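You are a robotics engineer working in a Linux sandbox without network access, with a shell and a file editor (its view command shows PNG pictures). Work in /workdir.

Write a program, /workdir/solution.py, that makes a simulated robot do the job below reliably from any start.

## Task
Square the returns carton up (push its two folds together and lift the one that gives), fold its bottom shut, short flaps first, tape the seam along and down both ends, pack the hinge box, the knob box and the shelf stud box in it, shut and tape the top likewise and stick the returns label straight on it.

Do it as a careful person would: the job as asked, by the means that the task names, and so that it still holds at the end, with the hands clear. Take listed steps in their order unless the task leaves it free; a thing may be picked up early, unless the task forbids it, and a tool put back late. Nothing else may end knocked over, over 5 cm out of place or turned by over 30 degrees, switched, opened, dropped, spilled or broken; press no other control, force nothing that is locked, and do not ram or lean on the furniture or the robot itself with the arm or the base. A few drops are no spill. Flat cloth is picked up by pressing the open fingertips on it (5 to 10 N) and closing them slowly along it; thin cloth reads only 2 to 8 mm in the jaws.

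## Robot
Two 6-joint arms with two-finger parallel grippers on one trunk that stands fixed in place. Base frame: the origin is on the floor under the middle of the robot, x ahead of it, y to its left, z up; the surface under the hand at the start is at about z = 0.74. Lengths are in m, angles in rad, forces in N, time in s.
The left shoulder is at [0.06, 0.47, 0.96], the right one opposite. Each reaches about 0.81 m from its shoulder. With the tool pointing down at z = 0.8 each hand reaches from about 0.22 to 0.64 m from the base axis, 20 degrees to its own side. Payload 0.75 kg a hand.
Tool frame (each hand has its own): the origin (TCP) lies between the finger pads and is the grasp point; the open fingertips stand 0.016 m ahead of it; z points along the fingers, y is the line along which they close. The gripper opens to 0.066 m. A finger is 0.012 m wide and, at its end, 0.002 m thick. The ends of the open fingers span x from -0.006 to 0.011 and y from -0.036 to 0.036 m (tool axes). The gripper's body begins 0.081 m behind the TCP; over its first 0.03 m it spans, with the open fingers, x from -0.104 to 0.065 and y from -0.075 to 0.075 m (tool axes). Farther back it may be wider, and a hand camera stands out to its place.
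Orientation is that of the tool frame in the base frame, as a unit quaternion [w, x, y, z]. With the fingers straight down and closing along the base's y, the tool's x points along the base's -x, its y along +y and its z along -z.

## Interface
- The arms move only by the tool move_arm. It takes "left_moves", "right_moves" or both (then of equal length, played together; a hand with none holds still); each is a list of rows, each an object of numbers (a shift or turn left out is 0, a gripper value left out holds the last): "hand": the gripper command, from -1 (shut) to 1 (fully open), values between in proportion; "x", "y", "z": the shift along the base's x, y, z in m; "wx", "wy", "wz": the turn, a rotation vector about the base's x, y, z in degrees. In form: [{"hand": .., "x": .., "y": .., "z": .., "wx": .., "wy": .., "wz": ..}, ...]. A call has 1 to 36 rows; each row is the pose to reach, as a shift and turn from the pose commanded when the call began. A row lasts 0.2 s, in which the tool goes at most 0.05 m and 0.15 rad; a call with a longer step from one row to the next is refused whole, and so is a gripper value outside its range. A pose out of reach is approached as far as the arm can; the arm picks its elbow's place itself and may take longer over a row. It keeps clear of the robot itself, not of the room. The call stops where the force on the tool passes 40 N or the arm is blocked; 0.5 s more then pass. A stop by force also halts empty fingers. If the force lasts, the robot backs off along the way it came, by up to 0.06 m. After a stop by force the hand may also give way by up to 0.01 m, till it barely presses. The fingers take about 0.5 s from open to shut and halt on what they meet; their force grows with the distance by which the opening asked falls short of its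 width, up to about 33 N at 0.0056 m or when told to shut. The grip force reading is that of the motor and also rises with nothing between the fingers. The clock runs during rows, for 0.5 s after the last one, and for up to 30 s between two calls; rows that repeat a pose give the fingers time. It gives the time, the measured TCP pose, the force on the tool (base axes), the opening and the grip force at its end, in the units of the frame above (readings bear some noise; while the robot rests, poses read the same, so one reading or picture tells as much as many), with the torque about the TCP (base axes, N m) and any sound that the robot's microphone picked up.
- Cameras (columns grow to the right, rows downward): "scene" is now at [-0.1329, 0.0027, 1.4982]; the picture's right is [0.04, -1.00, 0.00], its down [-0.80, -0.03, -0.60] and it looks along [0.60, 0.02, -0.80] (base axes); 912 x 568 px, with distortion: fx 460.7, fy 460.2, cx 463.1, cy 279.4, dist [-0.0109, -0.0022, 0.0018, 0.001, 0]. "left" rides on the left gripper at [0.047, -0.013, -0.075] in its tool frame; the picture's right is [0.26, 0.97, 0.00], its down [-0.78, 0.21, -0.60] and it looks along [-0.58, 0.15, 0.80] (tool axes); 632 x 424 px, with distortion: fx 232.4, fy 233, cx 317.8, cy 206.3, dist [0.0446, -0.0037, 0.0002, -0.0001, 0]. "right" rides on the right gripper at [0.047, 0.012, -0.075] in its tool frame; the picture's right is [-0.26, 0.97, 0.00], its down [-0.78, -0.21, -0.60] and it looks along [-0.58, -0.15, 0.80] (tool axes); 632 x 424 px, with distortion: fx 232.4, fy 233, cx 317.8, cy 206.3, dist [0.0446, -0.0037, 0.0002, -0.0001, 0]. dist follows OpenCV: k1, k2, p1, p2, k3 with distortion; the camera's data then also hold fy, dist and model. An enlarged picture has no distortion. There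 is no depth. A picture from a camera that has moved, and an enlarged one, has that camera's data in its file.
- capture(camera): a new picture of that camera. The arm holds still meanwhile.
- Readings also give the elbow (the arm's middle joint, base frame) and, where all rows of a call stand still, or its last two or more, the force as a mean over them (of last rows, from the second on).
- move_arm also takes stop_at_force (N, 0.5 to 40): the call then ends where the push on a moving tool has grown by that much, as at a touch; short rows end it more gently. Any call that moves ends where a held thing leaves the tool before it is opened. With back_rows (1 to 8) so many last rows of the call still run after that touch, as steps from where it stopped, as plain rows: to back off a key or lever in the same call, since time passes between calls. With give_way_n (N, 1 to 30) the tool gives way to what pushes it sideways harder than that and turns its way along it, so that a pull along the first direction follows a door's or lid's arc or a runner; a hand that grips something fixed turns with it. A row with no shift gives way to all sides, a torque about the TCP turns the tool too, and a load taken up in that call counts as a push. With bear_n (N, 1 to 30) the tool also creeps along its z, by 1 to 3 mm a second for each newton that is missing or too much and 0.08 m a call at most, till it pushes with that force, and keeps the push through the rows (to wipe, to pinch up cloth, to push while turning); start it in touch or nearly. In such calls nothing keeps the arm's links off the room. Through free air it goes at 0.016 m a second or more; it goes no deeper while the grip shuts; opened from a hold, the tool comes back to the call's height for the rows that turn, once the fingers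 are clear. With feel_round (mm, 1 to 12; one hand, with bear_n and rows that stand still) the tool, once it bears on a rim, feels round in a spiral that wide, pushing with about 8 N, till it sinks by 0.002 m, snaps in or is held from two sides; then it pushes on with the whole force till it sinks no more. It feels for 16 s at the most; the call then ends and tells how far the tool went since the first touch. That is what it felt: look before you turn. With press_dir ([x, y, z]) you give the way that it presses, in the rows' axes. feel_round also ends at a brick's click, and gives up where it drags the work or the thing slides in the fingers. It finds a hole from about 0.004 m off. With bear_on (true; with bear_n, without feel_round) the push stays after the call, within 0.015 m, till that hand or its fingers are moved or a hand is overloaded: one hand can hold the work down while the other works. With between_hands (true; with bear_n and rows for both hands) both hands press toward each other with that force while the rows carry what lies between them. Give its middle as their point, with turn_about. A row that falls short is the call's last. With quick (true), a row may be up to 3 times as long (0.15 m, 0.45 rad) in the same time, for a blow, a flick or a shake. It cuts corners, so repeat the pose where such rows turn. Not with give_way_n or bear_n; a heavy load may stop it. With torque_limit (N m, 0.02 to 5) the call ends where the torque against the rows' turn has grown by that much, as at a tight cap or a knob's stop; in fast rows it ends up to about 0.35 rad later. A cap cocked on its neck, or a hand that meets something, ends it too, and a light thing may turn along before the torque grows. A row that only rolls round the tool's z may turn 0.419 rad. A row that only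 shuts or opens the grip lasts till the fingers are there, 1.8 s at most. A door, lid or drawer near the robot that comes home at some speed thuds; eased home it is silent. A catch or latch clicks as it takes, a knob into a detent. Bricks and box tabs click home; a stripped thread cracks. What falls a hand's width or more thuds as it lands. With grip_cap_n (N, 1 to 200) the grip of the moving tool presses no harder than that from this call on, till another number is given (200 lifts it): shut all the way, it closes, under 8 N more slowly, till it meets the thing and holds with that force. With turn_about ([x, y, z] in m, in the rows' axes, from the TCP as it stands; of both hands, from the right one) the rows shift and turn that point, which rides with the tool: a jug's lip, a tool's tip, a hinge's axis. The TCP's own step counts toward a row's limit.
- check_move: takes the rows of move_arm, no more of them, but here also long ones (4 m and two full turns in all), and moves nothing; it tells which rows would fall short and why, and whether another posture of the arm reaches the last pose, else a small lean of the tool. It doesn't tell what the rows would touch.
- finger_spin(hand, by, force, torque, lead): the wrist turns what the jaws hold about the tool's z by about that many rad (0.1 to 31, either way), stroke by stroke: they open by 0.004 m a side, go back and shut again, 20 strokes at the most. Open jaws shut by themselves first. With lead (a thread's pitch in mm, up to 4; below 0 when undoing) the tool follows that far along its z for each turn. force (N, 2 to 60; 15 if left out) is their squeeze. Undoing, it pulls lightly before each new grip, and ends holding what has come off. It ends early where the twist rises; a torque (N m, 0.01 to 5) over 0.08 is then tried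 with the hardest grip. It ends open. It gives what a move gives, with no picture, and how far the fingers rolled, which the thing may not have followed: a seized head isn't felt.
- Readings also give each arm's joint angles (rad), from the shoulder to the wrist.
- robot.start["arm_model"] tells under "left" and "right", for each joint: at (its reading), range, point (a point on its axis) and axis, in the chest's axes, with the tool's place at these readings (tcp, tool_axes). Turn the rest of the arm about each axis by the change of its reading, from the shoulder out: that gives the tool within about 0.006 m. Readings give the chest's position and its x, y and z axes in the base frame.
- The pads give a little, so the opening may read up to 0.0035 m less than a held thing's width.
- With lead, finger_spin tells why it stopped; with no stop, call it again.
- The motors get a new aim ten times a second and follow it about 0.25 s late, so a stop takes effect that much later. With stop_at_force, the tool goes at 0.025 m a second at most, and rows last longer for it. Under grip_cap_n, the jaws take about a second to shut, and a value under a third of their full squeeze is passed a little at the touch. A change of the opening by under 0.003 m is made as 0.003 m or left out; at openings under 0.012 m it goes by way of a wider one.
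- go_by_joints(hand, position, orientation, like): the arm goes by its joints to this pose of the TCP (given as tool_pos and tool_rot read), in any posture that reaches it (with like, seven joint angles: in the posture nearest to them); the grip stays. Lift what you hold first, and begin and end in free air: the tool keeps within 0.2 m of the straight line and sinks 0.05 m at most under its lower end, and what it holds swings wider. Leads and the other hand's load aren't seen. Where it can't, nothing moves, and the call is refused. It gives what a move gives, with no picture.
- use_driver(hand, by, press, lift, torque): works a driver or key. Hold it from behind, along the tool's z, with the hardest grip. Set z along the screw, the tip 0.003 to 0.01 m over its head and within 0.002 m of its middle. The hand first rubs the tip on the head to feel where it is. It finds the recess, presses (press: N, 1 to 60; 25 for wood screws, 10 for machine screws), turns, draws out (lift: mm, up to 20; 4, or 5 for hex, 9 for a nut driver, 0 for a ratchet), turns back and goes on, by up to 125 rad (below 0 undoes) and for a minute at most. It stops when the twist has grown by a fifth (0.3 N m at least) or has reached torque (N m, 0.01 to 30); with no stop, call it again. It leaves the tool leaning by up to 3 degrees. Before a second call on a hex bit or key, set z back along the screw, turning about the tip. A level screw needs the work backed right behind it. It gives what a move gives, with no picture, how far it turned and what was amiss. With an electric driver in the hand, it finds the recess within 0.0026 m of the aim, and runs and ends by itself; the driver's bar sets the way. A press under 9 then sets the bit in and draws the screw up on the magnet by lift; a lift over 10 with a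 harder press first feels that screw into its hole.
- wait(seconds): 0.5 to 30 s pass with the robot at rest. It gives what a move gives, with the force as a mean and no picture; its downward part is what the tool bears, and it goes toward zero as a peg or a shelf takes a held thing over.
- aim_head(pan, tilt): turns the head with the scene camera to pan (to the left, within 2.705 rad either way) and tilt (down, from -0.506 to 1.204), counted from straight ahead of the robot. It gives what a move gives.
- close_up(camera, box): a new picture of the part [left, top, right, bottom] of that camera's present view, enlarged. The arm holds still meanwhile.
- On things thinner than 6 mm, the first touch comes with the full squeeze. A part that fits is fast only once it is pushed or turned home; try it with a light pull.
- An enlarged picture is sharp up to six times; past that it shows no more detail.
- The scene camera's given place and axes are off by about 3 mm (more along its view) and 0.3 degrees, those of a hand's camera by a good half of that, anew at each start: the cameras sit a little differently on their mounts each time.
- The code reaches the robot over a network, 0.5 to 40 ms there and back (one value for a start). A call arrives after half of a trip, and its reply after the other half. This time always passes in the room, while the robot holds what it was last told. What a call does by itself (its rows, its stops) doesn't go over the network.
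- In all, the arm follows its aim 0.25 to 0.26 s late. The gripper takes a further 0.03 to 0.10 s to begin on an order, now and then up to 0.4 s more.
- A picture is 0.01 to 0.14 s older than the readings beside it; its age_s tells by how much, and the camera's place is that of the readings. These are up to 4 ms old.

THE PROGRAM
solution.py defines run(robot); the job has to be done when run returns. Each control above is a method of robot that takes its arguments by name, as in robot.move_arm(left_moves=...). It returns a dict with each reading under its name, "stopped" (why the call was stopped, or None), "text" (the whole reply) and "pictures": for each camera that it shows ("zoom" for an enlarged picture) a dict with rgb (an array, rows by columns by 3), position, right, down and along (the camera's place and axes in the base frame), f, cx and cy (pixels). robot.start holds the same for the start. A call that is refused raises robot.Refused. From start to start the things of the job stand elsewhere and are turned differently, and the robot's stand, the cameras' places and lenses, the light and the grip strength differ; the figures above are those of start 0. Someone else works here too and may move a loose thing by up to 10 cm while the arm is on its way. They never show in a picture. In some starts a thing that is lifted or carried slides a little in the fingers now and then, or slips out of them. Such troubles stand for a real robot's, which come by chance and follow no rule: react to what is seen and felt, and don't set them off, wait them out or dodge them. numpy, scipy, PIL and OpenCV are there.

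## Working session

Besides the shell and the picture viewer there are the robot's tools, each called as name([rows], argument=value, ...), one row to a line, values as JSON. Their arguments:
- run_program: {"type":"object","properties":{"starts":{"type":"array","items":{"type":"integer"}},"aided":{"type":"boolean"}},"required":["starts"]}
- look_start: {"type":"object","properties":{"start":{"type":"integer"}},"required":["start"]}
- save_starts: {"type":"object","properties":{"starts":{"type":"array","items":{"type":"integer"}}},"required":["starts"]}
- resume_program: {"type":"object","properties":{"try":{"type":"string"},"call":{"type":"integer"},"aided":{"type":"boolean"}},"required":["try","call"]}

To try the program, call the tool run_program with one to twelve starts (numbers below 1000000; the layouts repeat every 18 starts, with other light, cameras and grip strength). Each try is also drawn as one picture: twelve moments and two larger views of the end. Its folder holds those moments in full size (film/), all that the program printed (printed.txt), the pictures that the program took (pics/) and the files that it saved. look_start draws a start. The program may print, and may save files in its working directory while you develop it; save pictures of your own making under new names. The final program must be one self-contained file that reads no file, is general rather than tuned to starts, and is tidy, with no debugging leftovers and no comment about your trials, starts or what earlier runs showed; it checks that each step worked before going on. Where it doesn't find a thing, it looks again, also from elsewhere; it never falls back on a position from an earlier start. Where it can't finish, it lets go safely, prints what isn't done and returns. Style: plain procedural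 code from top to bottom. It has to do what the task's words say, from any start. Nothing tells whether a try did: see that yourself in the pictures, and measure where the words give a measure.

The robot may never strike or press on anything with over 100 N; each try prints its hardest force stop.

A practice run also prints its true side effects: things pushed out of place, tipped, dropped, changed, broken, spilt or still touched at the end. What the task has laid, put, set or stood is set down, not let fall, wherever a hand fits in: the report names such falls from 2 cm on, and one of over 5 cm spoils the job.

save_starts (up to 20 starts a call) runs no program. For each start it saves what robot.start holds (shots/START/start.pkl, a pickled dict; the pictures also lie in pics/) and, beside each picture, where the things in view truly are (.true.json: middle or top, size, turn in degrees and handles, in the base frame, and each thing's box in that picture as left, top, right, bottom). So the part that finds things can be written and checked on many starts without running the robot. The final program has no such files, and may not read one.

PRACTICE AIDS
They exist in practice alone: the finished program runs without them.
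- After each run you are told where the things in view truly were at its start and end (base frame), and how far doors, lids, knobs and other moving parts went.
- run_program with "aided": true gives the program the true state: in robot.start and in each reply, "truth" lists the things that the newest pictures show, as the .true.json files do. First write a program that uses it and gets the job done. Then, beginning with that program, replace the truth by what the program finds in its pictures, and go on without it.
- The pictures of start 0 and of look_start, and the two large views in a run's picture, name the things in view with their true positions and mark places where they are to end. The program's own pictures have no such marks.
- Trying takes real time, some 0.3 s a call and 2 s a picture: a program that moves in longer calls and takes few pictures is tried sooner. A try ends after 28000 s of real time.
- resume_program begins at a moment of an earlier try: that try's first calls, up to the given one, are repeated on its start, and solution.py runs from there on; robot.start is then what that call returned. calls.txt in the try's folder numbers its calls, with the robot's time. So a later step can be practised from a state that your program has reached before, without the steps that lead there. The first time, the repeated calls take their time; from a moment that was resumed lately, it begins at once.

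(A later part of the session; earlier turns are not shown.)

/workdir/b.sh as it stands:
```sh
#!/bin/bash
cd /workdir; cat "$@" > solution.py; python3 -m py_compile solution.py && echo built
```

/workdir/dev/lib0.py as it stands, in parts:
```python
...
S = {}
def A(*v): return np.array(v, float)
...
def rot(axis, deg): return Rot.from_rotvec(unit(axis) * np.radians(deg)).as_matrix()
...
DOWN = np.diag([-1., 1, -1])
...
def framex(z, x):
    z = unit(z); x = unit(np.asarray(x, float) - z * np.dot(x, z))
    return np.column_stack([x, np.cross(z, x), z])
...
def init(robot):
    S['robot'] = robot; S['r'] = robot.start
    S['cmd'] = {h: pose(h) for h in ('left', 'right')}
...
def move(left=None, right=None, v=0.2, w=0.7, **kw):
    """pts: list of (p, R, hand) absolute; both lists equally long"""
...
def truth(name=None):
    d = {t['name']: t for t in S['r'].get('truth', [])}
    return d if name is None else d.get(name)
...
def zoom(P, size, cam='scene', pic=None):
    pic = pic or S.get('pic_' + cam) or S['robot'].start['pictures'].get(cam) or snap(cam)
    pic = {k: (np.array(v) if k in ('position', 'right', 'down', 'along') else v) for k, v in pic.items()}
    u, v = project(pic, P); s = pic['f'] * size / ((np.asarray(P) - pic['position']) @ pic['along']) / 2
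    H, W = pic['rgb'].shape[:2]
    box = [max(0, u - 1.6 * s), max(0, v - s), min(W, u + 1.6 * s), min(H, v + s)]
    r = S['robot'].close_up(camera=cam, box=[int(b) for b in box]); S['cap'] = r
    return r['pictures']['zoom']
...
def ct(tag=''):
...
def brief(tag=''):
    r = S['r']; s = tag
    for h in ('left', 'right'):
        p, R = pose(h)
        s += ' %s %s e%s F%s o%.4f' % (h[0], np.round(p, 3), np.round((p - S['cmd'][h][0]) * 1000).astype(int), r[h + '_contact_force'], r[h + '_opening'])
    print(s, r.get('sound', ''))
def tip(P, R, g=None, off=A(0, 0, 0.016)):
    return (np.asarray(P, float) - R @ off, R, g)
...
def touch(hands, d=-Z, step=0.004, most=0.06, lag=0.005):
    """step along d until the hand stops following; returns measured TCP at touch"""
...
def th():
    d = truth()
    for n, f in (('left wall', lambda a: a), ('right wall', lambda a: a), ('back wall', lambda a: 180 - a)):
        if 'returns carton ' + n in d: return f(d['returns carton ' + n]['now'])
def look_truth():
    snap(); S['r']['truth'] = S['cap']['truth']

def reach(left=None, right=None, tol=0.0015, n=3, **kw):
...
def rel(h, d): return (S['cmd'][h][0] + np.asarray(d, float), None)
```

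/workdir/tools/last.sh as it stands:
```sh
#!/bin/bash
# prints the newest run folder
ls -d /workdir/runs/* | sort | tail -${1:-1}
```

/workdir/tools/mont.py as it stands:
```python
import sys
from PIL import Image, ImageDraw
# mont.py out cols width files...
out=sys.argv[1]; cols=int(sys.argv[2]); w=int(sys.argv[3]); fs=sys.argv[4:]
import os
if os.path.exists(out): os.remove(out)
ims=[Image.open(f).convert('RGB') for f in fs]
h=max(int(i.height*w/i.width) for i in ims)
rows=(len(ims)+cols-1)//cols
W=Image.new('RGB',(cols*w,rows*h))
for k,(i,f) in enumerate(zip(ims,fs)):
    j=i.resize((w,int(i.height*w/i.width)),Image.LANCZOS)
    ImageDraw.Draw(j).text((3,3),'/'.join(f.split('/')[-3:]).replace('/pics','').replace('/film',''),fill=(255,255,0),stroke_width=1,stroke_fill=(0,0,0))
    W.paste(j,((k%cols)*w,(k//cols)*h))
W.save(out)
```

run_program(starts=[0,1,2,3,4,5,6,7,8], aided=true)

```text
start 0: the program ran to its end; ended at 4 s after 6 calls; force stops 0; side effects: none; picture: runs/011_start0/film.png
truly, at the start (base frame, m): returns carton middle [0.375, -0.132, 0.742], turned -90.0 degrees; hinge box middle [0.338, 0.208, 0.759], turned -56.0 degrees; returns carton inside top [0.331, -0.133, 0.818], turned -90.0 degrees; knob box middle [0.325, 0.058, 0.759], turned 24.0 degrees; shelf stud box middle [0.531, 0.038, 0.754], turned 117.0 degrees; returns label middle [0.523, 0.204, 0.815], turned -117.0 degrees; returns carton left wall middle [0.375, -0.097, 0.748], turned to 2.0 degrees (shut 90.0, open 0.0); returns carton left bottom flap middle [0.29, -0.098, 0.748], turned to 0.0 degrees (shut 90.0, open 0.0); returns carton front bottom flap middle [0.287, -0.133, 0.742], turned to 0.0 degrees (shut 90.0, open 0.0); label feeder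 middle [0.546, 0.193, 0.777], turned -117.0 degrees; returns carton left top flap middle [0.46, -0.097, 0.748], turned to 0.0 degrees (shut 90.0, open 0.0); returns carton front top flap middle [0.464, -0.132, 0.742], turned to 0.0 degrees (shut 90.0, open 0.0); returns carton back wall middle [0.376, -0.282, 0.751], turned to 178.0 degrees (shut 90.0, open 0.0); returns carton back bottom flap middle [0.288, -0.283, 0.751], turned to 0.0 degrees (shut 90.0, open 0.0); returns carton back top flap middle [0.465, -0.282, 0.751], turned to 0.0 degrees (shut 90.0, open 0.0)
truly, at the end (base frame, m): returns carton middle [0.375, -0.132, 0.742], turned -90.0 degrees; hinge box middle [0.338, 0.208, 0.759], turned -56.0 degrees; returns carton inside top [0.331, -0.133, 0.818], turned -90.0 degrees; knob box middle [0.325, 0.058, 0.759], turned 24.0 degrees; shelf stud box middle [0.531, 0.038, 0.754], turned 117.0 degrees; returns label middle [0.523, 0.204, 0.815], turned -117.0 degrees
truly, parts that move: returns carton left wall turns from 90 (shut) to 0 (open) degrees: 2 at the start, 2 to 2 on the way, 2 at the end; returns carton left bottom flap turns from 90 (shut) to 0 (open) degrees: 0 at the start, 0 to 0 on the way, 0 at the end; returns carton front bottom flap turns from 90 (shut) to 0 (open) degrees: 0 at the start, 0 to 0 on the way, 0 at the end; returns carton left top flap turns from 90 (shut) to 0 (open) degrees: 0 at the start, 0 to 0 on the way, 0 at the end; returns carton front top flap turns from 90 (shut) to 0 (open) degrees: 0 at the start, 0 to 0 on the way, 0 at the end; returns carton back wall turns from 90 (shut) to 0 (open) degrees: 178 at the start, 178 to 178 on the way, 178 at the end; returns carton back bottom flap turns from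 90 (shut) to 0 (open) degrees: 0 at the start, 0 to 0 on the way, 0 at the end; returns carton back top flap turns from 90 (shut) to 0 (open) degrees: 0 at the start, 0 to 0 on the way, 0 at the end

start 1: the program ran to its end; ended at 4 s after 6 calls; force stops 0; side effects: none; picture: runs/011_start1/film.png
truly, at the start (base frame, m): returns carton middle [0.434, -0.083, 0.742], turned -79.0 degrees; hinge box middle [0.262, 0.247, 0.759], turned 177.0 degrees; returns carton inside top [0.39, -0.092, 0.818], turned -79.0 degrees; knob box middle [0.282, 0.078, 0.759], turned 100.0 degrees; shelf stud box middle [0.428, 0.098, 0.754], turned -31.0 degrees; returns label middle [0.401, 0.24, 0.815], turned -64.0 degrees; returns carton left bottom flap middle [0.344, -0.065, 0.748], turned to 0.0 degrees (shut 90.0, open 0.0); returns carton front bottom flap middle [0.347, -0.1, 0.742], turned to 0.0 degrees (shut 90.0, open 0.0); returns carton left wall middle [0.427, -0.049, 0.748], turned to 2.0 degrees (shut 90.0, open 0.0); returns carton back bottom flap middle [0.375, -0.247, 0.751], turned to 0.0 degrees (shut 90.0, open 0.0); label feeder middle [0.424, 0.252, 0.777], turned -64.0 degrees; returns carton back wall middle [0.462, -0.23, 0.751], turned to 178.0 degrees (shut 90.0, open 0.0); returns carton left top flap middle [0.511, -0.032, 0.748], turned to 0.0 degrees (shut 90.0, open 0.0); returns carton front top flap middle [0.521, -0.066, 0.742], turned to 0.0 degrees (shut 90.0, open 0.0); returns carton back top flap middle [0.55, -0.213, 0.751], turned to 0.0 degrees (shut 90.0, open 0.0); leaflet middle [0.72, -0.114, 0.873], turned -78.0 degrees
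truly, at the end (base frame, m): returns carton middle [0.434, -0.083, 0.742], turned -79.0 degrees; hinge box middle [0.262, 0.247, 0.759], turned 177.0 degrees; returns carton inside top [0.39, -0.092, 0.818], turned -79.0 degrees; knob box middle [0.282, 0.078, 0.759], turned 100.0 degrees; shelf stud box middle [0.428, 0.098, 0.754], turned -31.0 degrees; returns label middle [0.401, 0.24, 0.815], turned -64.0 degrees
truly, parts that move: returns carton left bottom flap turns from 90 (shut) to 0 (open) degrees: 0 at the start, 0 to 0 on the way, 0 at the end; returns carton front bottom flap turns from 90 (shut) to 0 (open) degrees: 0 at the start, 0 to 0 on the way, 0 at the end; returns carton left wall turns from 90 (shut) to 0 (open) degrees: 2 at the start, 2 to 2 on the way, 2 at the end; returns carton back bottom flap turns from 90 (shut) to 0 (open) degrees: 0 at the start, 0 to 0 on the way, 0 at the end; returns carton back wall turns from 90 (shut) to 0 (open) degrees: 178 at the start, 178 to 178 on the way, 178 at the end; returns carton left top flap turns from 90 (shut) to 0 (open) degrees: 0 at the start, 0 to 0 on the way, 0 at the end; returns carton front top flap turns from 90 (shut) to 0 (open) degrees: 0 at the start, 0 to 0 on the way, 0 at the end; returns carton back top flap turns from 90 (shut) to 0 (open) degrees: 0 at the start, 0 to 0 on the way, 0 at the end

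start 2: the program ran to its end; ended at 4 s after 6 calls; force stops 0; side effects: none; picture: runs/011_start2/film.png
truly, at the start (base frame, m): returns carton middle [0.482, -0.081, 0.742], turned -95.0 degrees; hinge box middle [0.424, 0.277, 0.759], turned 153.0 degrees; returns carton inside top [0.437, -0.078, 0.818], turned -95.0 degrees; knob box middle [0.405, 0.121, 0.759], turned -10.0 degrees; shelf stud box middle [0.553, 0.091, 0.754], turned 23.0 degrees; returns label middle [0.602, 0.258, 0.815], turned -66.0 degrees; returns carton back bottom flap middle [0.381, -0.223, 0.751], turned to 0.0 degrees (shut 90.0, open 0.0); returns carton front bottom flap middle [0.393, -0.074, 0.742], turned to 0.0 degrees (shut 90.0, open 0.0); returns carton left bottom flap middle [0.4, -0.039, 0.748], turned to 0.0 degrees (shut 90.0, open 0.0); returns carton back wall middle [0.469, -0.231, 0.751], turned to 178.0 degrees (shut 90.0, open 0.0); returns carton left wall middle [0.485, -0.046, 0.748], turned to 2.0 degrees (shut 90.0, open 0.0); label feeder middle [0.626, 0.268, 0.777], turned -66.0 degrees; returns carton back top flap middle [0.558, -0.238, 0.751], turned to 0.0 degrees (shut 90.0, open 0.0); returns carton left top flap middle [0.569, -0.053, 0.748], turned to 0.0 degrees (shut 90.0, open 0.0); returns carton front top flap middle [0.57, -0.088, 0.742], turned to 0.0 degrees (shut 90.0, open 0.0)
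truly, at the end (base frame, m): returns carton middle [0.482, -0.081, 0.742], turned -95.0 degrees; hinge box middle [0.424, 0.277, 0.759], turned 153.0 degrees; returns carton inside top [0.437, -0.078, 0.818], turned -95.0 degrees; knob box middle [0.405, 0.121, 0.759], turned -10.0 degrees; shelf stud box middle [0.553, 0.091, 0.754], turned 23.0 degrees; returns label middle [0.602, 0.258, 0.815], turned -66.0 degrees
truly, parts that move: returns carton back bottom flap turns from 90 (shut) to 0 (open) degrees: 0 at the start, 0 to 0 on the way, 0 at the end; returns carton front bottom flap turns from 90 (shut) to 0 (open) degrees: 0 at the start, 0 to 0 on the way, 0 at the end; returns carton left bottom flap turns from 90 (shut) to 0 (open) degrees: 0 at the start, 0 to 0 on the way, 0 at the end; returns carton back wall turns from 90 (shut) to 0 (open) degrees: 178 at the start, 178 to 178 on the way, 178 at the end; returns carton left wall turns from 90 (shut) to 0 (open) degrees: 2 at the start, 2 to 2 on the way, 2 at the end; returns carton back top flap turns from 90 (shut) to 0 (open) degrees: 0 at the start, 0 to 0 on the way, 0 at the end; returns carton left top flap turns from 90 (shut) to 0 (open) degrees: 0 at the start, 0 to 0 on the way, 0 at the end; returns carton front top flap turns from 90 (shut) to 0 (open) degrees: 0 at the start, 0 to 0 on the way, 0 at the end

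start 3: the program ran to its end; ended at 4 s after 6 calls; force stops 0; side effects: none; picture: runs/011_start3/film.png
truly, at the start (base frame, m): returns carton middle [0.389, -0.041, 0.742], turned -114.0 degrees; hinge box middle [0.442, 0.133, 0.759], turned -9.0 degrees; returns carton inside top [0.348, -0.023, 0.818], turned -114.0 degrees; knob box middle [0.26, 0.187, 0.759], turned -75.0 degrees; shelf stud box middle [0.32, 0.311, 0.754], turned -73.0 degrees; returns label middle [0.451, 0.263, 0.815], turned -75.0 degrees; label feeder middle [0.476, 0.269, 0.777], turned -75.0 degrees; returns carton left wall middle [0.403, -0.008, 0.748], turned to 2.0 degrees (shut 90.0, open 0.0); returns carton left bottom flap middle [0.326, 0.026, 0.748], turned to 0.0 degrees (shut 90.0, open 0.0); returns carton front bottom flap middle [0.308, -0.005, 0.742], turned to 0.0 degrees (shut 90.0, open 0.0); returns carton back wall middle [0.329, -0.178, 0.751], turned to 178.0 degrees (shut 90.0, open 0.0); returns carton back bottom flap middle [0.247, -0.142, 0.751], turned to 0.0 degrees (shut 90.0, open 0.0); returns carton left top flap middle [0.481, -0.043, 0.748], turned to 0.0 degrees (shut 90.0, open 0.0); returns carton front top flap middle [0.47, -0.077, 0.742], turned to 0.0 degrees (shut 90.0, open 0.0); returns carton back top flap middle [0.41, -0.214, 0.751], turned to 0.0 degrees (shut 90.0, open 0.0); leaflet middle [0.702, -0.026, 0.873], turned -94.0 degrees
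truly, at the end (base frame, m): returns carton middle [0.389, -0.041, 0.742], turned -114.0 degrees; hinge box middle [0.442, 0.133, 0.759], turned -9.0 degrees; returns carton inside top [0.348, -0.023, 0.818], turned -114.0 degrees; knob box middle [0.26, 0.187, 0.759], turned -75.0 degrees; shelf stud box middle [0.32, 0.311, 0.754], turned -73.0 degrees; returns label middle [0.451, 0.263, 0.815], turned -75.0 degrees
truly, parts that move: returns carton left wall turns from 90 (shut) to 0 (open) degrees: 2 at the start, 2 to 2 on the way, 2 at the end; returns carton left bottom flap turns from 90 (shut) to 0 (open) degrees: 0 at the start, 0 to 0 on the way, 0 at the end; returns carton front bottom flap turns from 90 (shut) to 0 (open) degrees: 0 at the start, 0 to 0 on the way, 0 at the end; returns carton back wall turns from 90 (shut) to 0 (open) degrees: 178 at the start, 178 to 178 on the way, 178 at the end; returns carton back bottom flap turns from 90 (shut) to 0 (open) degrees: 0 at the start, 0 to 0 on the way, 0 at the end; returns carton left top flap turns from 90 (shut) to 0 (open) degrees: 0 at the start, 0 to 0 on the way, 0 at the end; returns carton front top flap turns from 90 (shut) to 0 (open) degrees: 0 at the start, 0 to 0 on the way, 0 at the end; returns carton back top flap turns from 90 (shut) to 0 (open) degrees: 0 at the start, 0 to 0 on the way, 0 at the end

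start 4: the program ran to its end; ended at 4 s after 6 calls; force stops 0; side effects: none; picture: runs/011_start4/film.png
truly, at the start (base frame, m): hinge box middle [0.503, 0.21, 0.759], turned -86.0 degrees; returns carton inside top [0.389, -0.153, 0.818], turned -91.0 degrees; knob box middle [0.385, 0.104, 0.759], turned 10.0 degrees; shelf stud box middle [0.616, 0.061, 0.754], turned -178.0 degrees; returns label middle [0.605, 0.189, 0.815], turned -106.0 degrees; returns carton left bottom flap middle [0.349, -0.117, 0.748], turned to 0.0 degrees (shut 90.0, open 0.0); returns carton front bottom flap middle [0.345, -0.152, 0.742], turned to 0.0 degrees (shut 90.0, open 0.0); returns carton left wall middle [0.434, -0.118, 0.748], turned to 2.0 degrees (shut 90.0, open 0.0); returns carton back bottom flap middle [0.343, -0.302, 0.751], turned to 0.0 degrees (shut 90.0, open 0.0); returns carton left top flap middle [0.519, -0.12, 0.748], turned to 0.0 degrees (shut 90.0, open 0.0); returns carton front top flap middle [0.523, -0.155, 0.742], turned to 0.0 degrees (shut 90.0, open 0.0); returns carton back wall middle [0.432, -0.303, 0.751], turned to 178.0 degrees (shut 90.0, open 0.0); returns carton back top flap middle [0.52, -0.305, 0.751], turned to 0.0 degrees (shut 90.0, open 0.0)
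truly, at the end (base frame, m): returns carton middle [0.434, -0.154, 0.742], turned -91.0 degrees; hinge box middle [0.503, 0.21, 0.759], turned -86.0 degrees; returns carton inside top [0.389, -0.153, 0.818], turned -91.0 degrees; knob box middle [0.385, 0.104, 0.759], turned 10.0 degrees; shelf stud box middle [0.616, 0.061, 0.754], turned -178.0 degrees; returns label middle [0.605, 0.189, 0.815], turned -106.0 degrees
truly, parts that move: returns carton left bottom flap turns from 90 (shut) to 0 (open) degrees: 0 at the start, 0 to 0 on the way, 0 at the end; returns carton front bottom flap turns from 90 (shut) to 0 (open) degrees: 0 at the start, 0 to 0 on the way, 0 at the end; returns carton left wall turns from 90 (shut) to 0 (open) degrees: 2 at the start, 2 to 2 on the way, 2 at the end; returns carton back bottom flap turns from 90 (shut) to 0 (open) degrees: 0 at the start, 0 to 0 on the way, 0 at the end; returns carton left top flap turns from 90 (shut) to 0 (open) degrees: 0 at the start, 0 to 0 on the way, 0 at the end; returns carton front top flap turns from 90 (shut) to 0 (open) degrees: 0 at the start, 0 to 0 on the way, 0 at the end; returns carton back wall turns from 90 (shut) to 0 (open) degrees: 178 at the start, 178 to 178 on the way, 178 at the end; returns carton back top flap turns from 90 (shut) to 0 (open) degrees: 0 at the start, 0 to 0 on the way, 0 at the end

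start 5: the program ran to its end; ended at 4 s after 6 calls; force stops 0; side effects: none; picture: runs/011_start5/film.png
truly, at the start (base frame, m): hinge box middle [0.448, 0.242, 0.759], turned 179.0 degrees; returns carton inside top [0.463, -0.145, 0.818], turned -100.0 degrees; knob box middle [0.351, 0.072, 0.759], turned 33.0 degrees; shelf stud box middle [0.526, 0.04, 0.754], turned 158.0 degrees; returns label middle [0.585, 0.174, 0.815], turned -97.0 degrees; returns carton left bottom flap middle [0.429, -0.103, 0.748], turned to 0.0 degrees (shut 90.0, open 0.0); returns carton front bottom flap middle [0.419, -0.137, 0.742], turned to 0.0 degrees (shut 90.0, open 0.0); returns carton back bottom flap middle [0.394, -0.285, 0.751], turned to 0.0 degrees (shut 90.0, open 0.0); returns carton left wall middle [0.513, -0.118, 0.748], turned to 2.0 degrees (shut 90.0, open 0.0); returns carton right bottom flap middle [0.392, -0.32, 0.744], turned to -0.0 degrees (shut 90.0, open 0.0); returns carton back wall middle [0.482, -0.3, 0.751], turned to 178.0 degrees (shut 90.0, open 0.0); returns carton left top flap middle [0.596, -0.132, 0.748], turned to 0.0 degrees (shut 90.0, open 0.0); returns carton front top flap middle [0.594, -0.167, 0.742], turned to 0.0 degrees (shut 90.0, open 0.0); returns carton back top flap middle [0.569, -0.315, 0.751], turned to 0.0 degrees (shut 90.0, open 0.0)
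truly, at the end (base frame, m): returns carton middle [0.507, -0.152, 0.742], turned -100.0 degrees; hinge box middle [0.448, 0.242, 0.759], turned 179.0 degrees; returns carton inside top [0.463, -0.145, 0.818], turned -100.0 degrees; knob box middle [0.351, 0.072, 0.759], turned 33.0 degrees; shelf stud box middle [0.526, 0.04, 0.754], turned 158.0 degrees; returns label middle [0.585, 0.174, 0.815], turned -97.0 degrees
truly, parts that move: returns carton left bottom flap turns from 90 (shut) to 0 (open) degrees: 0 at the start, 0 to 0 on the way, 0 at the end; returns carton front bottom flap turns from 90 (shut) to 0 (open) degrees: 0 at the start, 0 to 0 on the way, 0 at the end; returns carton back bottom flap turns from 90 (shut) to 0 (open) degrees: 0 at the start, 0 to 0 on the way, 0 at the end; returns carton left wall turns from 90 (shut) to 0 (open) degrees: 2 at the start, 2 to 2 on the way, 2 at the end; returns carton right bottom flap turns from 90 (shut) to 0 (open) degrees: -0 at the start, -0 to -0 on the way, -0 at the end; returns carton back wall turns from 90 (shut) to 0 (open) degrees: 178 at the start, 178 to 178 on the way, 178 at the end; returns carton left top flap turns from 90 (shut) to 0 (open) degrees: 0 at the start, 0 to 0 on the way, 0 at the end; returns carton front top flap turns from 90 (shut) to 0 (open) degrees: 0 at the start, 0 to 0 on the way, 0 at the end

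start 6: the program ran to its end; ended at 4 s after 6 calls; force stops 0; side effects: none; picture: runs/011_start6/film.png
truly, at the start (base frame, m): returns carton middle [0.424, -0.061, 0.742], turned -84.0 degrees; hinge box middle [0.448, 0.281, 0.759], turned -33.0 degrees; returns carton inside top [0.38, -0.066, 0.818], turned -84.0 degrees; knob box middle [0.37, 0.113, 0.759], turned 163.0 degrees; shelf stud box middle [0.526, 0.162, 0.754], turned 54.0 degrees; returns label middle [0.557, 0.31, 0.815], turned -95.0 degrees; returns carton front bottom flap middle [0.336, -0.071, 0.742], turned to 0.0 degrees (shut 90.0, open 0.0); returns carton left bottom flap middle [0.336, -0.036, 0.748], turned to 0.0 degrees (shut 90.0, open 0.0); returns carton left wall middle [0.42, -0.026, 0.748], turned to 2.0 degrees (shut 90.0, open 0.0); returns carton back bottom flap middle [0.353, -0.22, 0.751], turned to 0.0 degrees (shut 90.0, open 0.0); label feeder middle [0.583, 0.308, 0.777], turned -95.0 degrees; returns carton back wall middle [0.441, -0.21, 0.751], turned to 178.0 degrees (shut 90.0, open 0.0); returns carton left top flap middle [0.504, -0.017, 0.748], turned to 0.0 degrees (shut 90.0, open 0.0); returns carton front top flap middle [0.512, -0.051, 0.742], turned to 0.0 degrees (shut 90.0, open 0.0); returns carton back top flap middle [0.529, -0.2, 0.751], turned to 0.0 degrees (shut 90.0, open 0.0); blue tape gun middle [0.436, -0.401, 0.769], turned 14.0 degrees
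truly, at the end (base frame, m): returns carton middle [0.424, -0.061, 0.742], turned -84.0 degrees; hinge box middle [0.448, 0.281, 0.759], turned -33.0 degrees; returns carton inside top [0.38, -0.066, 0.818], turned -84.0 degrees; knob box middle [0.37, 0.113, 0.759], turned 163.0 degrees; shelf stud box middle [0.526, 0.162, 0.754], turned 54.0 degrees; returns label middle [0.557, 0.31, 0.815], turned -95.0 degrees
truly, parts that move: returns carton front bottom flap turns from 90 (shut) to 0 (open) degrees: 0 at the start, 0 to 0 on the way, 0 at the end; returns carton left bottom flap turns from 90 (shut) to 0 (open) degrees: 0 at the start, 0 to 0 on the way, 0 at the end; returns carton left wall turns from 90 (shut) to 0 (open) degrees: 2 at the start, 2 to 2 on the way, 2 at the end; returns carton back bottom flap turns from 90 (shut) to 0 (open) degrees: 0 at the start, 0 to 0 on the way, 0 at the end; returns carton back wall turns from 90 (shut) to 0 (open) degrees: 178 at the start, 178 to 178 on the way, 178 at the end; returns carton left top flap turns from 90 (shut) to 0 (open) degrees: 0 at the start, 0 to 0 on the way, 0 at the end; returns carton front top flap turns from 90 (shut) to 0 (open) degrees: 0 at the start, 0 to 0 on the way, 0 at the end; returns carton back top flap turns from 90 (shut) to 0 (open) degrees: 0 at the start, 0 to 0 on the way, 0 at the end

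start 7: the program ran to its end; ended at 4 s after 6 calls; force stops 0; side effects: none; picture: runs/011_start7/film.png
truly, at the start (base frame, m): returns carton middle [0.456, -0.183, 0.742], turned -58.0 degrees; hinge box middle [0.47, 0.157, 0.759], turned 29.0 degrees; returns carton inside top [0.419, -0.207, 0.818], turned -58.0 degrees; knob box middle [0.495, 0.004, 0.759], turned 178.0 degrees; shelf stud box middle [0.642, -0.072, 0.754], turned 24.0 degrees; returns label middle [0.66, 0.116, 0.815], turned -66.0 degrees; returns carton front bottom flap middle [0.381, -0.231, 0.742], turned to 0.0 degrees (shut 90.0, open 0.0); returns carton left bottom flap middle [0.366, -0.199, 0.748], turned to 0.0 degrees (shut 90.0, open 0.0); returns carton left wall middle [0.438, -0.154, 0.748], turned to 2.0 degrees (shut 90.0, open 0.0); returns carton back bottom flap middle [0.461, -0.358, 0.751], turned to 0.0 degrees (shut 90.0, open 0.0); returns carton back wall middle [0.536, -0.31, 0.751], turned to 178.0 degrees (shut 90.0, open 0.0); returns carton left top flap middle [0.51, -0.108, 0.748], turned to 0.0 degrees (shut 90.0, open 0.0); returns carton front top flap middle [0.532, -0.136, 0.742], turned to 0.0 degrees (shut 90.0, open 0.0); returns carton back top flap middle [0.611, -0.263, 0.751], turned to 0.0 degrees (shut 90.0, open 0.0); label feeder middle [0.684, 0.127, 0.777], turned -66.0 degrees
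truly, at the end (base frame, m): returns carton middle [0.456, -0.183, 0.742], turned -58.0 degrees; hinge box middle [0.47, 0.157, 0.759], turned 29.0 degrees; returns carton inside top [0.419, -0.207, 0.818], turned -58.0 degrees; knob box middle [0.495, 0.004, 0.759], turned 178.0 degrees; shelf stud box middle [0.642, -0.072, 0.754], turned 24.0 degrees; returns label middle [0.66, 0.116, 0.815], turned -66.0 degrees
truly, parts that move: returns carton front bottom flap turns from 90 (shut) to 0 (open) degrees: 0 at the start, 0 to 0 on the way, 0 at the end; returns carton left bottom flap turns from 90 (shut) to 0 (open) degrees: 0 at the start, 0 to 0 on the way, 0 at the end; returns carton left wall turns from 90 (shut) to 0 (open) degrees: 2 at the start, 2 to 2 on the way, 2 at the end; returns carton back bottom flap turns from 90 (shut) to 0 (open) degrees: 0 at the start, 0 to 0 on the way, 0 at the end; returns carton back wall turns from 90 (shut) to 0 (open) degrees: 178 at the start, 178 to 178 on the way, 178 at the end; returns carton left top flap turns from 90 (shut) to 0 (open) degrees: 0 at the start, 0 to 0 on the way, 0 at the end; returns carton front top flap turns from 90 (shut) to 0 (open) degrees: 0 at the start, 0 to 0 on the way, 0 at the end; returns carton back top flap turns from 90 (shut) to 0 (open) degrees: 0 at the start, 0 to 0 on the way, 0 at the end

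start 8: the program ran to its end; ended at 4 s after 6 calls; force stops 0; side effects: none; picture: runs/011_start8/film.png
truly, at the start (base frame, m): returns carton middle [0.421, -0.145, 0.742], turned -117.0 degrees; hinge box middle [0.334, 0.161, 0.759], turned -1.0 degrees; returns carton inside top [0.381, -0.125, 0.818], turned -117.0 degrees; knob box middle [0.467, 0.048, 0.759], turned -174.0 degrees; shelf stud box middle [0.596, -0.041, 0.754], turned -97.0 degrees; returns label middle [0.574, 0.117, 0.815], turned -91.0 degrees; returns carton back wall middle [0.353, -0.279, 0.751], turned to 178.0 degrees (shut 90.0, open 0.0); returns carton back bottom flap middle [0.274, -0.239, 0.751], turned to 0.0 degrees (shut 90.0, open 0.0); returns carton back top flap middle [0.432, -0.319, 0.751], turned to 0.0 degrees (shut 90.0, open 0.0); returns carton front bottom flap middle [0.342, -0.105, 0.742], turned to 0.0 degrees (shut 90.0, open 0.0); returns carton left wall middle [0.437, -0.114, 0.748], turned to 2.0 degrees (shut 90.0, open 0.0); returns carton left bottom flap middle [0.361, -0.076, 0.748], turned to 0.0 degrees (shut 90.0, open 0.0); returns carton front top flap middle [0.5, -0.186, 0.742], turned to 0.0 degrees (shut 90.0, open 0.0); returns carton left top flap middle [0.513, -0.153, 0.748], turned to 0.0 degrees (shut 90.0, open 0.0); label feeder middle [0.6, 0.117, 0.777], turned -91.0 degrees; leaflet middle [0.749, -0.246, 0.873], turned -89.0 degrees
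truly, at the end (base frame, m): returns carton middle [0.421, -0.145, 0.742], turned -117.0 degrees; hinge box middle [0.334, 0.161, 0.759], turned -1.0 degrees; returns carton inside top [0.381, -0.125, 0.818], turned -117.0 degrees; knob box middle [0.467, 0.048, 0.759], turned -174.0 degrees; shelf stud box middle [0.596, -0.041, 0.754], turned -97.0 degrees; returns label middle [0.574, 0.117, 0.815], turned -91.0 degrees
truly, parts that move: returns carton back wall turns from 90 (shut) to 0 (open) degrees: 178 at the start, 178 to 178 on the way, 178 at the end; returns carton back bottom flap turns from 90 (shut) to 0 (open) degrees: 0 at the start, 0 to 0 on the way, 0 at the end; returns carton back top flap turns from 90 (shut) to 0 (open) degrees: 0 at the start, 0 to 0 on the way, 0 at the end; returns carton front bottom flap turns from 90 (shut) to 0 (open) degrees: 0 at the start, 0 to 0 on the way, 0 at the end; returns carton left wall turns from 90 (shut) to 0 (open) degrees: 2 at the start, 2 to 2 on the way, 2 at the end; returns carton left bottom flap turns from 90 (shut) to 0 (open) degrees: 0 at the start, 0 to 0 on the way, 0 at the end; returns carton front top flap turns from 90 (shut) to 0 (open) degrees: 0 at the start, 0 to 0 on the way, 0 at the end; returns carton left top flap turns from 90 (shut) to 0 (open) degrees: 0 at the start, 0 to 0 on the way, 0 at the end
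```

```bash
cd /workdir
cat > tools/ortho.py <<'E'
import pickle,glob,sys,numpy as np,cv2
def proj(p,P):
    d=P-np.array(p['position']); z=d@np.array(p['along']); x=d@np.array(p['right'])/z; y=d@np.array(p['down'])/z
    if 'dist' in p:
        k1,k2,p1,p2,k3=p['dist']; r=x*x+y*y; f=1+k1*r+k2*r*r
        x,y=x*f+2*p1*x*y+p2*(r+2*x*x),y*f+p1*(r+2*y*y)+2*p2*x*y
    return p['cx']+p['f']*x,p['cy']+p.get('fy',p['f'])*y
res=0.0025
X,Y=np.meshgrid(np.arange(0.92,0.0,-res),np.arange(0.62,-0.88,-res),indexing='ij')
P=np.stack([X,Y,0*X+0.74],-1)
ims=[]
for d in sys.argv[1:]:
    o=pickle.load(open(d+'/survey.pkl','rb')); p=o[0][0]
    u,v=proj(p,P); im=cv2.remap(p['rgb'],u.astype('f'),v.astype('f'),cv2.INTER_LINEAR)[...,::-1].copy()
    px=lambda x,y:(int((0.62-y)/res),int((0.92-x)/res))
    for y in (0.47,-0.47): cv2.circle(im,px(0.06,y),int(0.6/res),(0,0,255),1)
    for x in np.arange(0.1,0.9,0.1):
        for y in np.arange(-0.8,0.61,0.1): cv2.circle(im,px(x,y),2 if abs(y)<.01 or abs(x-.4)<.01 else 1,(255,0,0),-1)
    cv2.putText(im,d[-8:],(5,20),0,0.6,(0,255,255),2); ims.append(im)
    print(d[-7:],{t['name']:(t['centre'][:2],t['yaw']) for q,tt in o for t in tt if t['name'] in('leaflet','blue tape gun')})
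while len(ims)%3: ims.append(ims[0]*0)
cv2.imwrite('/workdir/m.png',np.vstack([np.hstack(ims[i:i+3]) for i in range(0,len(ims),3)]))
E
python3 tools/ortho.py runs/011_start*
```

```text
_start0 {}
_start1 {}
_start2 {}
_start3 {}
_start4 {}
_start5 {}
_start6 {}
_start7 {}
_start8 {}
```

View /workdir/m.png

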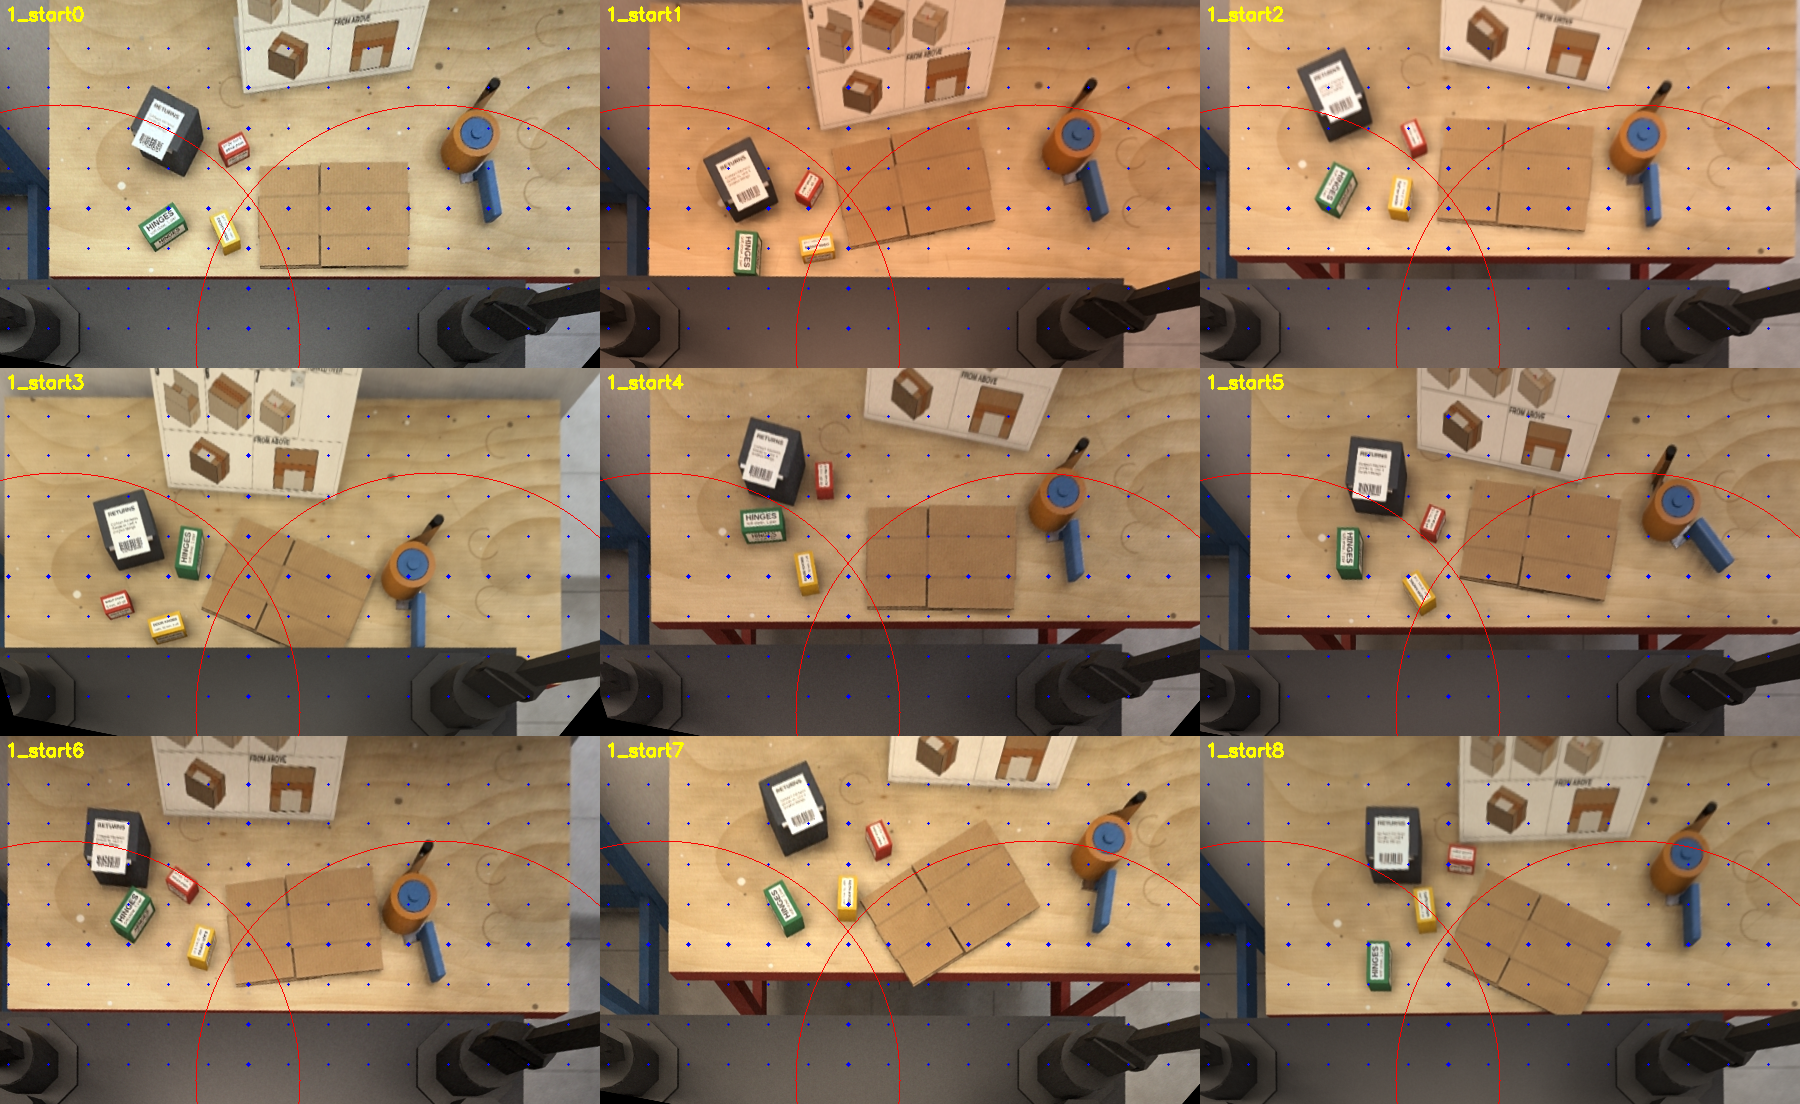

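```bash
cd /workdir; cat > dev/e7.py <<'E'
def grasp_rot(yaw, want):
    a=(yaw-want+90)%180-90+want
    return rot(Z,a)@DOWN
def park(name, to):
    b=truth(name); c=np.array(b['centre']); R=grasp_rot(b['yaw'],-40)
    reach(left=(c+Z*0.075,R,1))
    move(left=rel('left',-Z*0.07),v=0.08); brief('down')
    move(left=[(None,None,-1)]*3,grip_cap_n=15); brief('grip')
    move(left=rel('left',Z*0.1)); print(truth(name)['centre'],truth(name)['yaw'],truth(name)['tilt']); brief('up')
    Rp=rot(Z,0)@DOWN
    move(left=[(A(*to,0.87),Rp)]); reach(left=(A(*to,c[2]+0.02),Rp)); move(left=rel('left',-Z*0.02),v=0.05)
    move(left=[(None,None,1)]*3); move(left=rel('left',Z*0.1)); print(truth(name)['centre'],truth(name)['yaw'])
def run(robot):
    init(robot)
    move(left=(A(0.3,0.3,0.95),DOWN),right=(A(0.35,-0.45,0.95),DOWN))
    look_truth()
    park('hinge box',(0.3,0.42)); park('knob box',(0.3,0.33))
    x=0.375
    def ori(d,lean):
        a=np.radians(lean); return framex(d*np.sin(a)-Z*np.cos(a),-d)
    RL=ori(-Y,45); RR=ori(Y,30)
    move(left=tip(A(x,-0.005,0.85),RL,1),right=tip(A(x,-0.41,0.85),RR,1))
    reach(left=tip(A(x,-0.005,0.76),RL,1),right=tip(A(x,-0.41,0.76),RR,1)); brief()
    touch(['left','right'],lag=0.003); brief('touch')
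    move(left=rel('left',Z*0.004),right=rel('right',Z*0.004)); brief()
    move(left=rel('left',-Y*0.02),right=rel('right',Y*0.03),v=0.05); brief(); ct()
    move(right=rel('right',A(0,0.012,0.05)),v=0.05); brief(); ct()
    for i in range(12):
        move(left=rel('left',-Y*0.003),right=rel('right',A(0,0.005,0.003)),v=0.05); brief(); ct()
        if th()>8 or S['r']['stopped']: break
    zoom(A(x,-0.15,0.78),0.35)
E
./b.sh dev/lib0.py dev/e7.py
```

```text
built
```

run_program(starts=[0], aided=true)

```text
start 0: the program ran to its end; ended at 51 s after 45 calls; force stops 0; side effects: rt carton right is still touched; rt carton back is still touched; rt carton left is still touched; picture: runs/012_start0/film.png
truly, at the start (base frame, m): returns carton middle [0.375, -0.132, 0.742], turned -90.0 degrees; hinge box middle [0.338, 0.208, 0.759], turned -56.0 degrees; returns carton inside top [0.331, -0.133, 0.818], turned -90.0 degrees; knob box middle [0.325, 0.058, 0.759], turned 24.0 degrees; shelf stud box middle [0.531, 0.038, 0.754], turned 117.0 degrees; returns label middle [0.523, 0.204, 0.815], turned -117.0 degrees; returns carton left wall middle [0.375, -0.097, 0.748], turned to 2.0 degrees (shut 90.0, open 0.0); returns carton left bottom flap middle [0.29, -0.098, 0.748], turned to 0.0 degrees (shut 90.0, open 0.0); returns carton front bottom flap middle [0.287, -0.133, 0.742], turned to 0.0 degrees (shut 90.0, open 0.0); label feeder middle [0.546, 0.193, 0.777], turned -117.0 degrees; returns carton left top flap middle [0.46, -0.097, 0.748], turned to 0.0 degrees (shut 90.0, open 0.0); returns carton front top flap middle [0.464, -0.132, 0.742], turned to 0.0 degrees (shut 90.0, open 0.0); returns carton back wall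 middle [0.376, -0.282, 0.751], turned to 178.0 degrees (shut 90.0, open 0.0); returns carton back bottom flap middle [0.288, -0.283, 0.751], turned to 0.0 degrees (shut 90.0, open 0.0); returns carton back top flap middle [0.465, -0.282, 0.751], turned to 0.0 degrees (shut 90.0, open 0.0)
truly, at the end (base frame, m): returns carton middle [0.392, -0.128, 0.742], turned -91.0 degrees; hinge box middle [0.301, 0.423, 0.759], turned 0.0 degrees; returns carton inside top [0.348, -0.127, 0.818], turned -91.0 degrees; knob box middle [0.292, 0.335, 0.759], turned 0.0 degrees; shelf stud box middle [0.531, 0.038, 0.754], turned 117.0 degrees; returns label middle [0.523, 0.204, 0.815], turned -117.0 degrees; returns carton left wall middle [0.393, -0.086, 0.777], turned to 24.7 degrees (shut 90.0, open 0.0); returns carton right wall middle [0.388, -0.307, 0.773], turned to 24.6 degrees (shut 90.0, open 0.0); returns carton left top flap middle [0.478, -0.088, 0.777], turned to -0.0 degrees (shut 90.0, open 0.0); returns carton right bottom flap middle [0.303, -0.305, 0.773], turned to -0.0 degrees (shut 90.0, open 0.0); returns carton left bottom flap middle [0.309, -0.084, 0.777], turned to -0.0 degrees (shut 90.0, open 0.0); returns carton back wall middle [0.389, -0.264, 0.808], turned to 155.4 degrees (shut 90.0, open 0.0); returns carton right top flap middle [0.473, -0.309, 0.773], turned to -0.0 degrees (shut 90.0, open 0.0); returns carton back bottom flap middle [0.3, -0.262, 0.808], turned to -0.0 degrees (shut 90.0, open 0.0); returns carton front top flap middle [0.481, -0.13, 0.742], turned to 0.0 degrees (shut 90.0, open 0.0); returns carton front bottom flap middle [0.304, -0.126, 0.742], turned to 0.0 degrees (shut 90.0, open 0.0)
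truly, parts that move: returns carton left wall turns from 90 (shut) to 0 (open) degrees: 2 at the start, 2 to 24.7 on the way, 24.7 at the end; returns carton left bottom flap turns from 90 (shut) to 0 (open) degrees: 0 at the start, 0 to 0 on the way, -0 at the end; returns carton front bottom flap turns from 90 (shut) to 0 (open) degrees: 0 at the start, 0 to 0 on the way, 0 at the end; returns carton left top flap turns from 90 (shut) to 0 (open) degrees: 0 at the start, 0 to 0 on the way, -0 at the end; returns carton front top flap turns from 90 (shut) to 0 (open) degrees: 0 at the start, 0 to 0 on the way, 0 at the end; returns carton back wall turns from 90 (shut) to 0 (open) degrees: 178 at the start, 155.4 to 178 on the way, 155.4 at the end; returns carton back bottom flap turns from 90 (shut) to 0 (open) degrees: 0 at the start, 0 to 0 on the way, -0 at the end; returns carton back top flap turns from 90 (shut) to 0 (open) degrees: 0 at the start, 0 to 0 on the way, -0 at the end
 -7] F[0.6, 0.9, -4.0] o0.0512 r [ 0.349 -0.448  0.953] e[-1  2  3] F[2.1, 0.8, -0.9] o0.0660 
[0.301, 0.423, 0.759] 0.0
down l [0.328 0.054 0.769] e[-2 -1  5] F[0.7, -0.9, 1.4] o0.0660 r [ 0.349 -0.448  0.953] e[-1  2  3] F[2.8, 0.3, 0.0] o0.0660 
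grip l [0.328 0.055 0.767] e[-2  0  3] F[-0.5, 0.6, 0.8] o0.0442 r [ 0.349 -0.448  0.953] e[-1  2  3] F[2.9, 0.8, 0.1] o0.0660 
[0.321, 0.067, 0.839] 24.0 2
up l [0.325 0.062 0.847] e[ -5   7 -17] F[-0.7, -0.1, -3.7] o0.0440 r [ 0.349 -0.448  0.953] e[-1  2  3] F[3.0, 0.1, -1.1] o0.0660 
[0.292, 0.335, 0.759] 0.0
 l [0.375 0.006 0.771] e[-3  5 -2] F[-2.2, 3.2, 1.0] o0.0660 r [ 0.375 -0.419  0.774] e[0 1 9] F[0.8, 0.3, 2.0] o0.0660 
touch l [0.376 0.005 0.758] e[-2  4  1] F[-2.7, 5.1, 5.2] o0.0660 r [ 0.374 -0.419  0.758] e[-1  1 13] F[-7.3, -3.6, 19.5] o0.0646 
 l [0.376 0.005 0.758] e[-2  4 -2] F[-2.2, 3.2, 3.7] o0.0658 r [ 0.374 -0.419  0.759] e[-2  1  9] F[-3.5, -1.1, 10.5] o0.0654 
 l [ 0.379 -0.011  0.76 ] e[ 1  8 -1] F[-4.5, 9.3, 5.8] o0.0656 r [ 0.38  -0.405  0.759] e[  5 -15   9] F[0.1, -8.9, 5.5] o0.0660 
 t=45.2 C [0.375, -0.13, 0.742] yaw -91.0 tilt 0 | th=2.0 
 l [ 0.383 -0.008  0.76 ] e[ 4 11 -1] F[-4.9, 12.4, 7.7] o0.0656 r [ 0.379 -0.398  0.802] e[  4 -20   2] F[1.7, -11.5, -1.5] o0.0660 
 t=47.0 C [0.377, -0.127, 0.753] yaw -92.0 tilt 6 | th=2.0 
 l [ 0.386 -0.007  0.76 ] e[ 8 15  0] F[-5.2, 15.5, 8.4] o0.0658 r [ 0.38  -0.396  0.804] e[  4 -23   1] F[1.1, -14.7, -0.9] o0.0660 
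 t=47.7 C [0.381, -0.125, 0.754] yaw -92.0 tilt 6 | th=2.1 
 l [ 0.387 -0.007  0.76 ] e[ 9 18  0] F[-7.7, 20.1, 13.9] o0.0658 r [ 0.38  -0.395  0.806] e[  4 -27   1] F[1.6, -16.6, 0.6] o0.0660 
 t=48.4 C [0.382, -0.125, 0.755] yaw -92.0 tilt 7 | th=2.1 
 l [ 0.39  -0.008  0.761] e[11 20  0] F[-9.1, 24.7, 16.0] o0.0660 r [ 0.38  -0.395  0.809] e[  5 -32   1] F[0.7, -20.6, -0.2] o0.0660 
 t=49.2 C [0.384, -0.125, 0.756] yaw -92.0 tilt 7 | th=2.1 
 l [ 0.392 -0.009  0.761] e[14 22  1] F[-10.0, 26.4, 18.3] o0.0660 r [ 0.381 -0.395  0.811] e[  5 -37   0] F[-0.2, -24.2, 1.4] o0.0660 
 t=49.9 C [0.386, -0.126, 0.756] yaw -92.0 tilt 8 | th=2.1 
 l [ 0.393 -0.009  0.761] e[14 25  1] F[-11.4, 31.6, 20.1] o0.0660 r [ 0.381 -0.395  0.813] e[  5 -42  -2] F[-0.8, -26.9, 1.8] o0.0660 
 t=50.6 C [0.387, -0.126, 0.757] yaw -92.0 tilt 8 | th=2.1 
 l [ 0.398 -0.01   0.761] e[20 27  1] F[-10.0, 29.9, 20.5] o0.0660 r [ 0.382 -0.387  0.818] e[  6 -39   1] F[-2.3, -24.6, 6.7] o0.0658 
 t=51.4 C [0.392, -0.128, 0.742] yaw -91.0 tilt 0 | th=24.6
```

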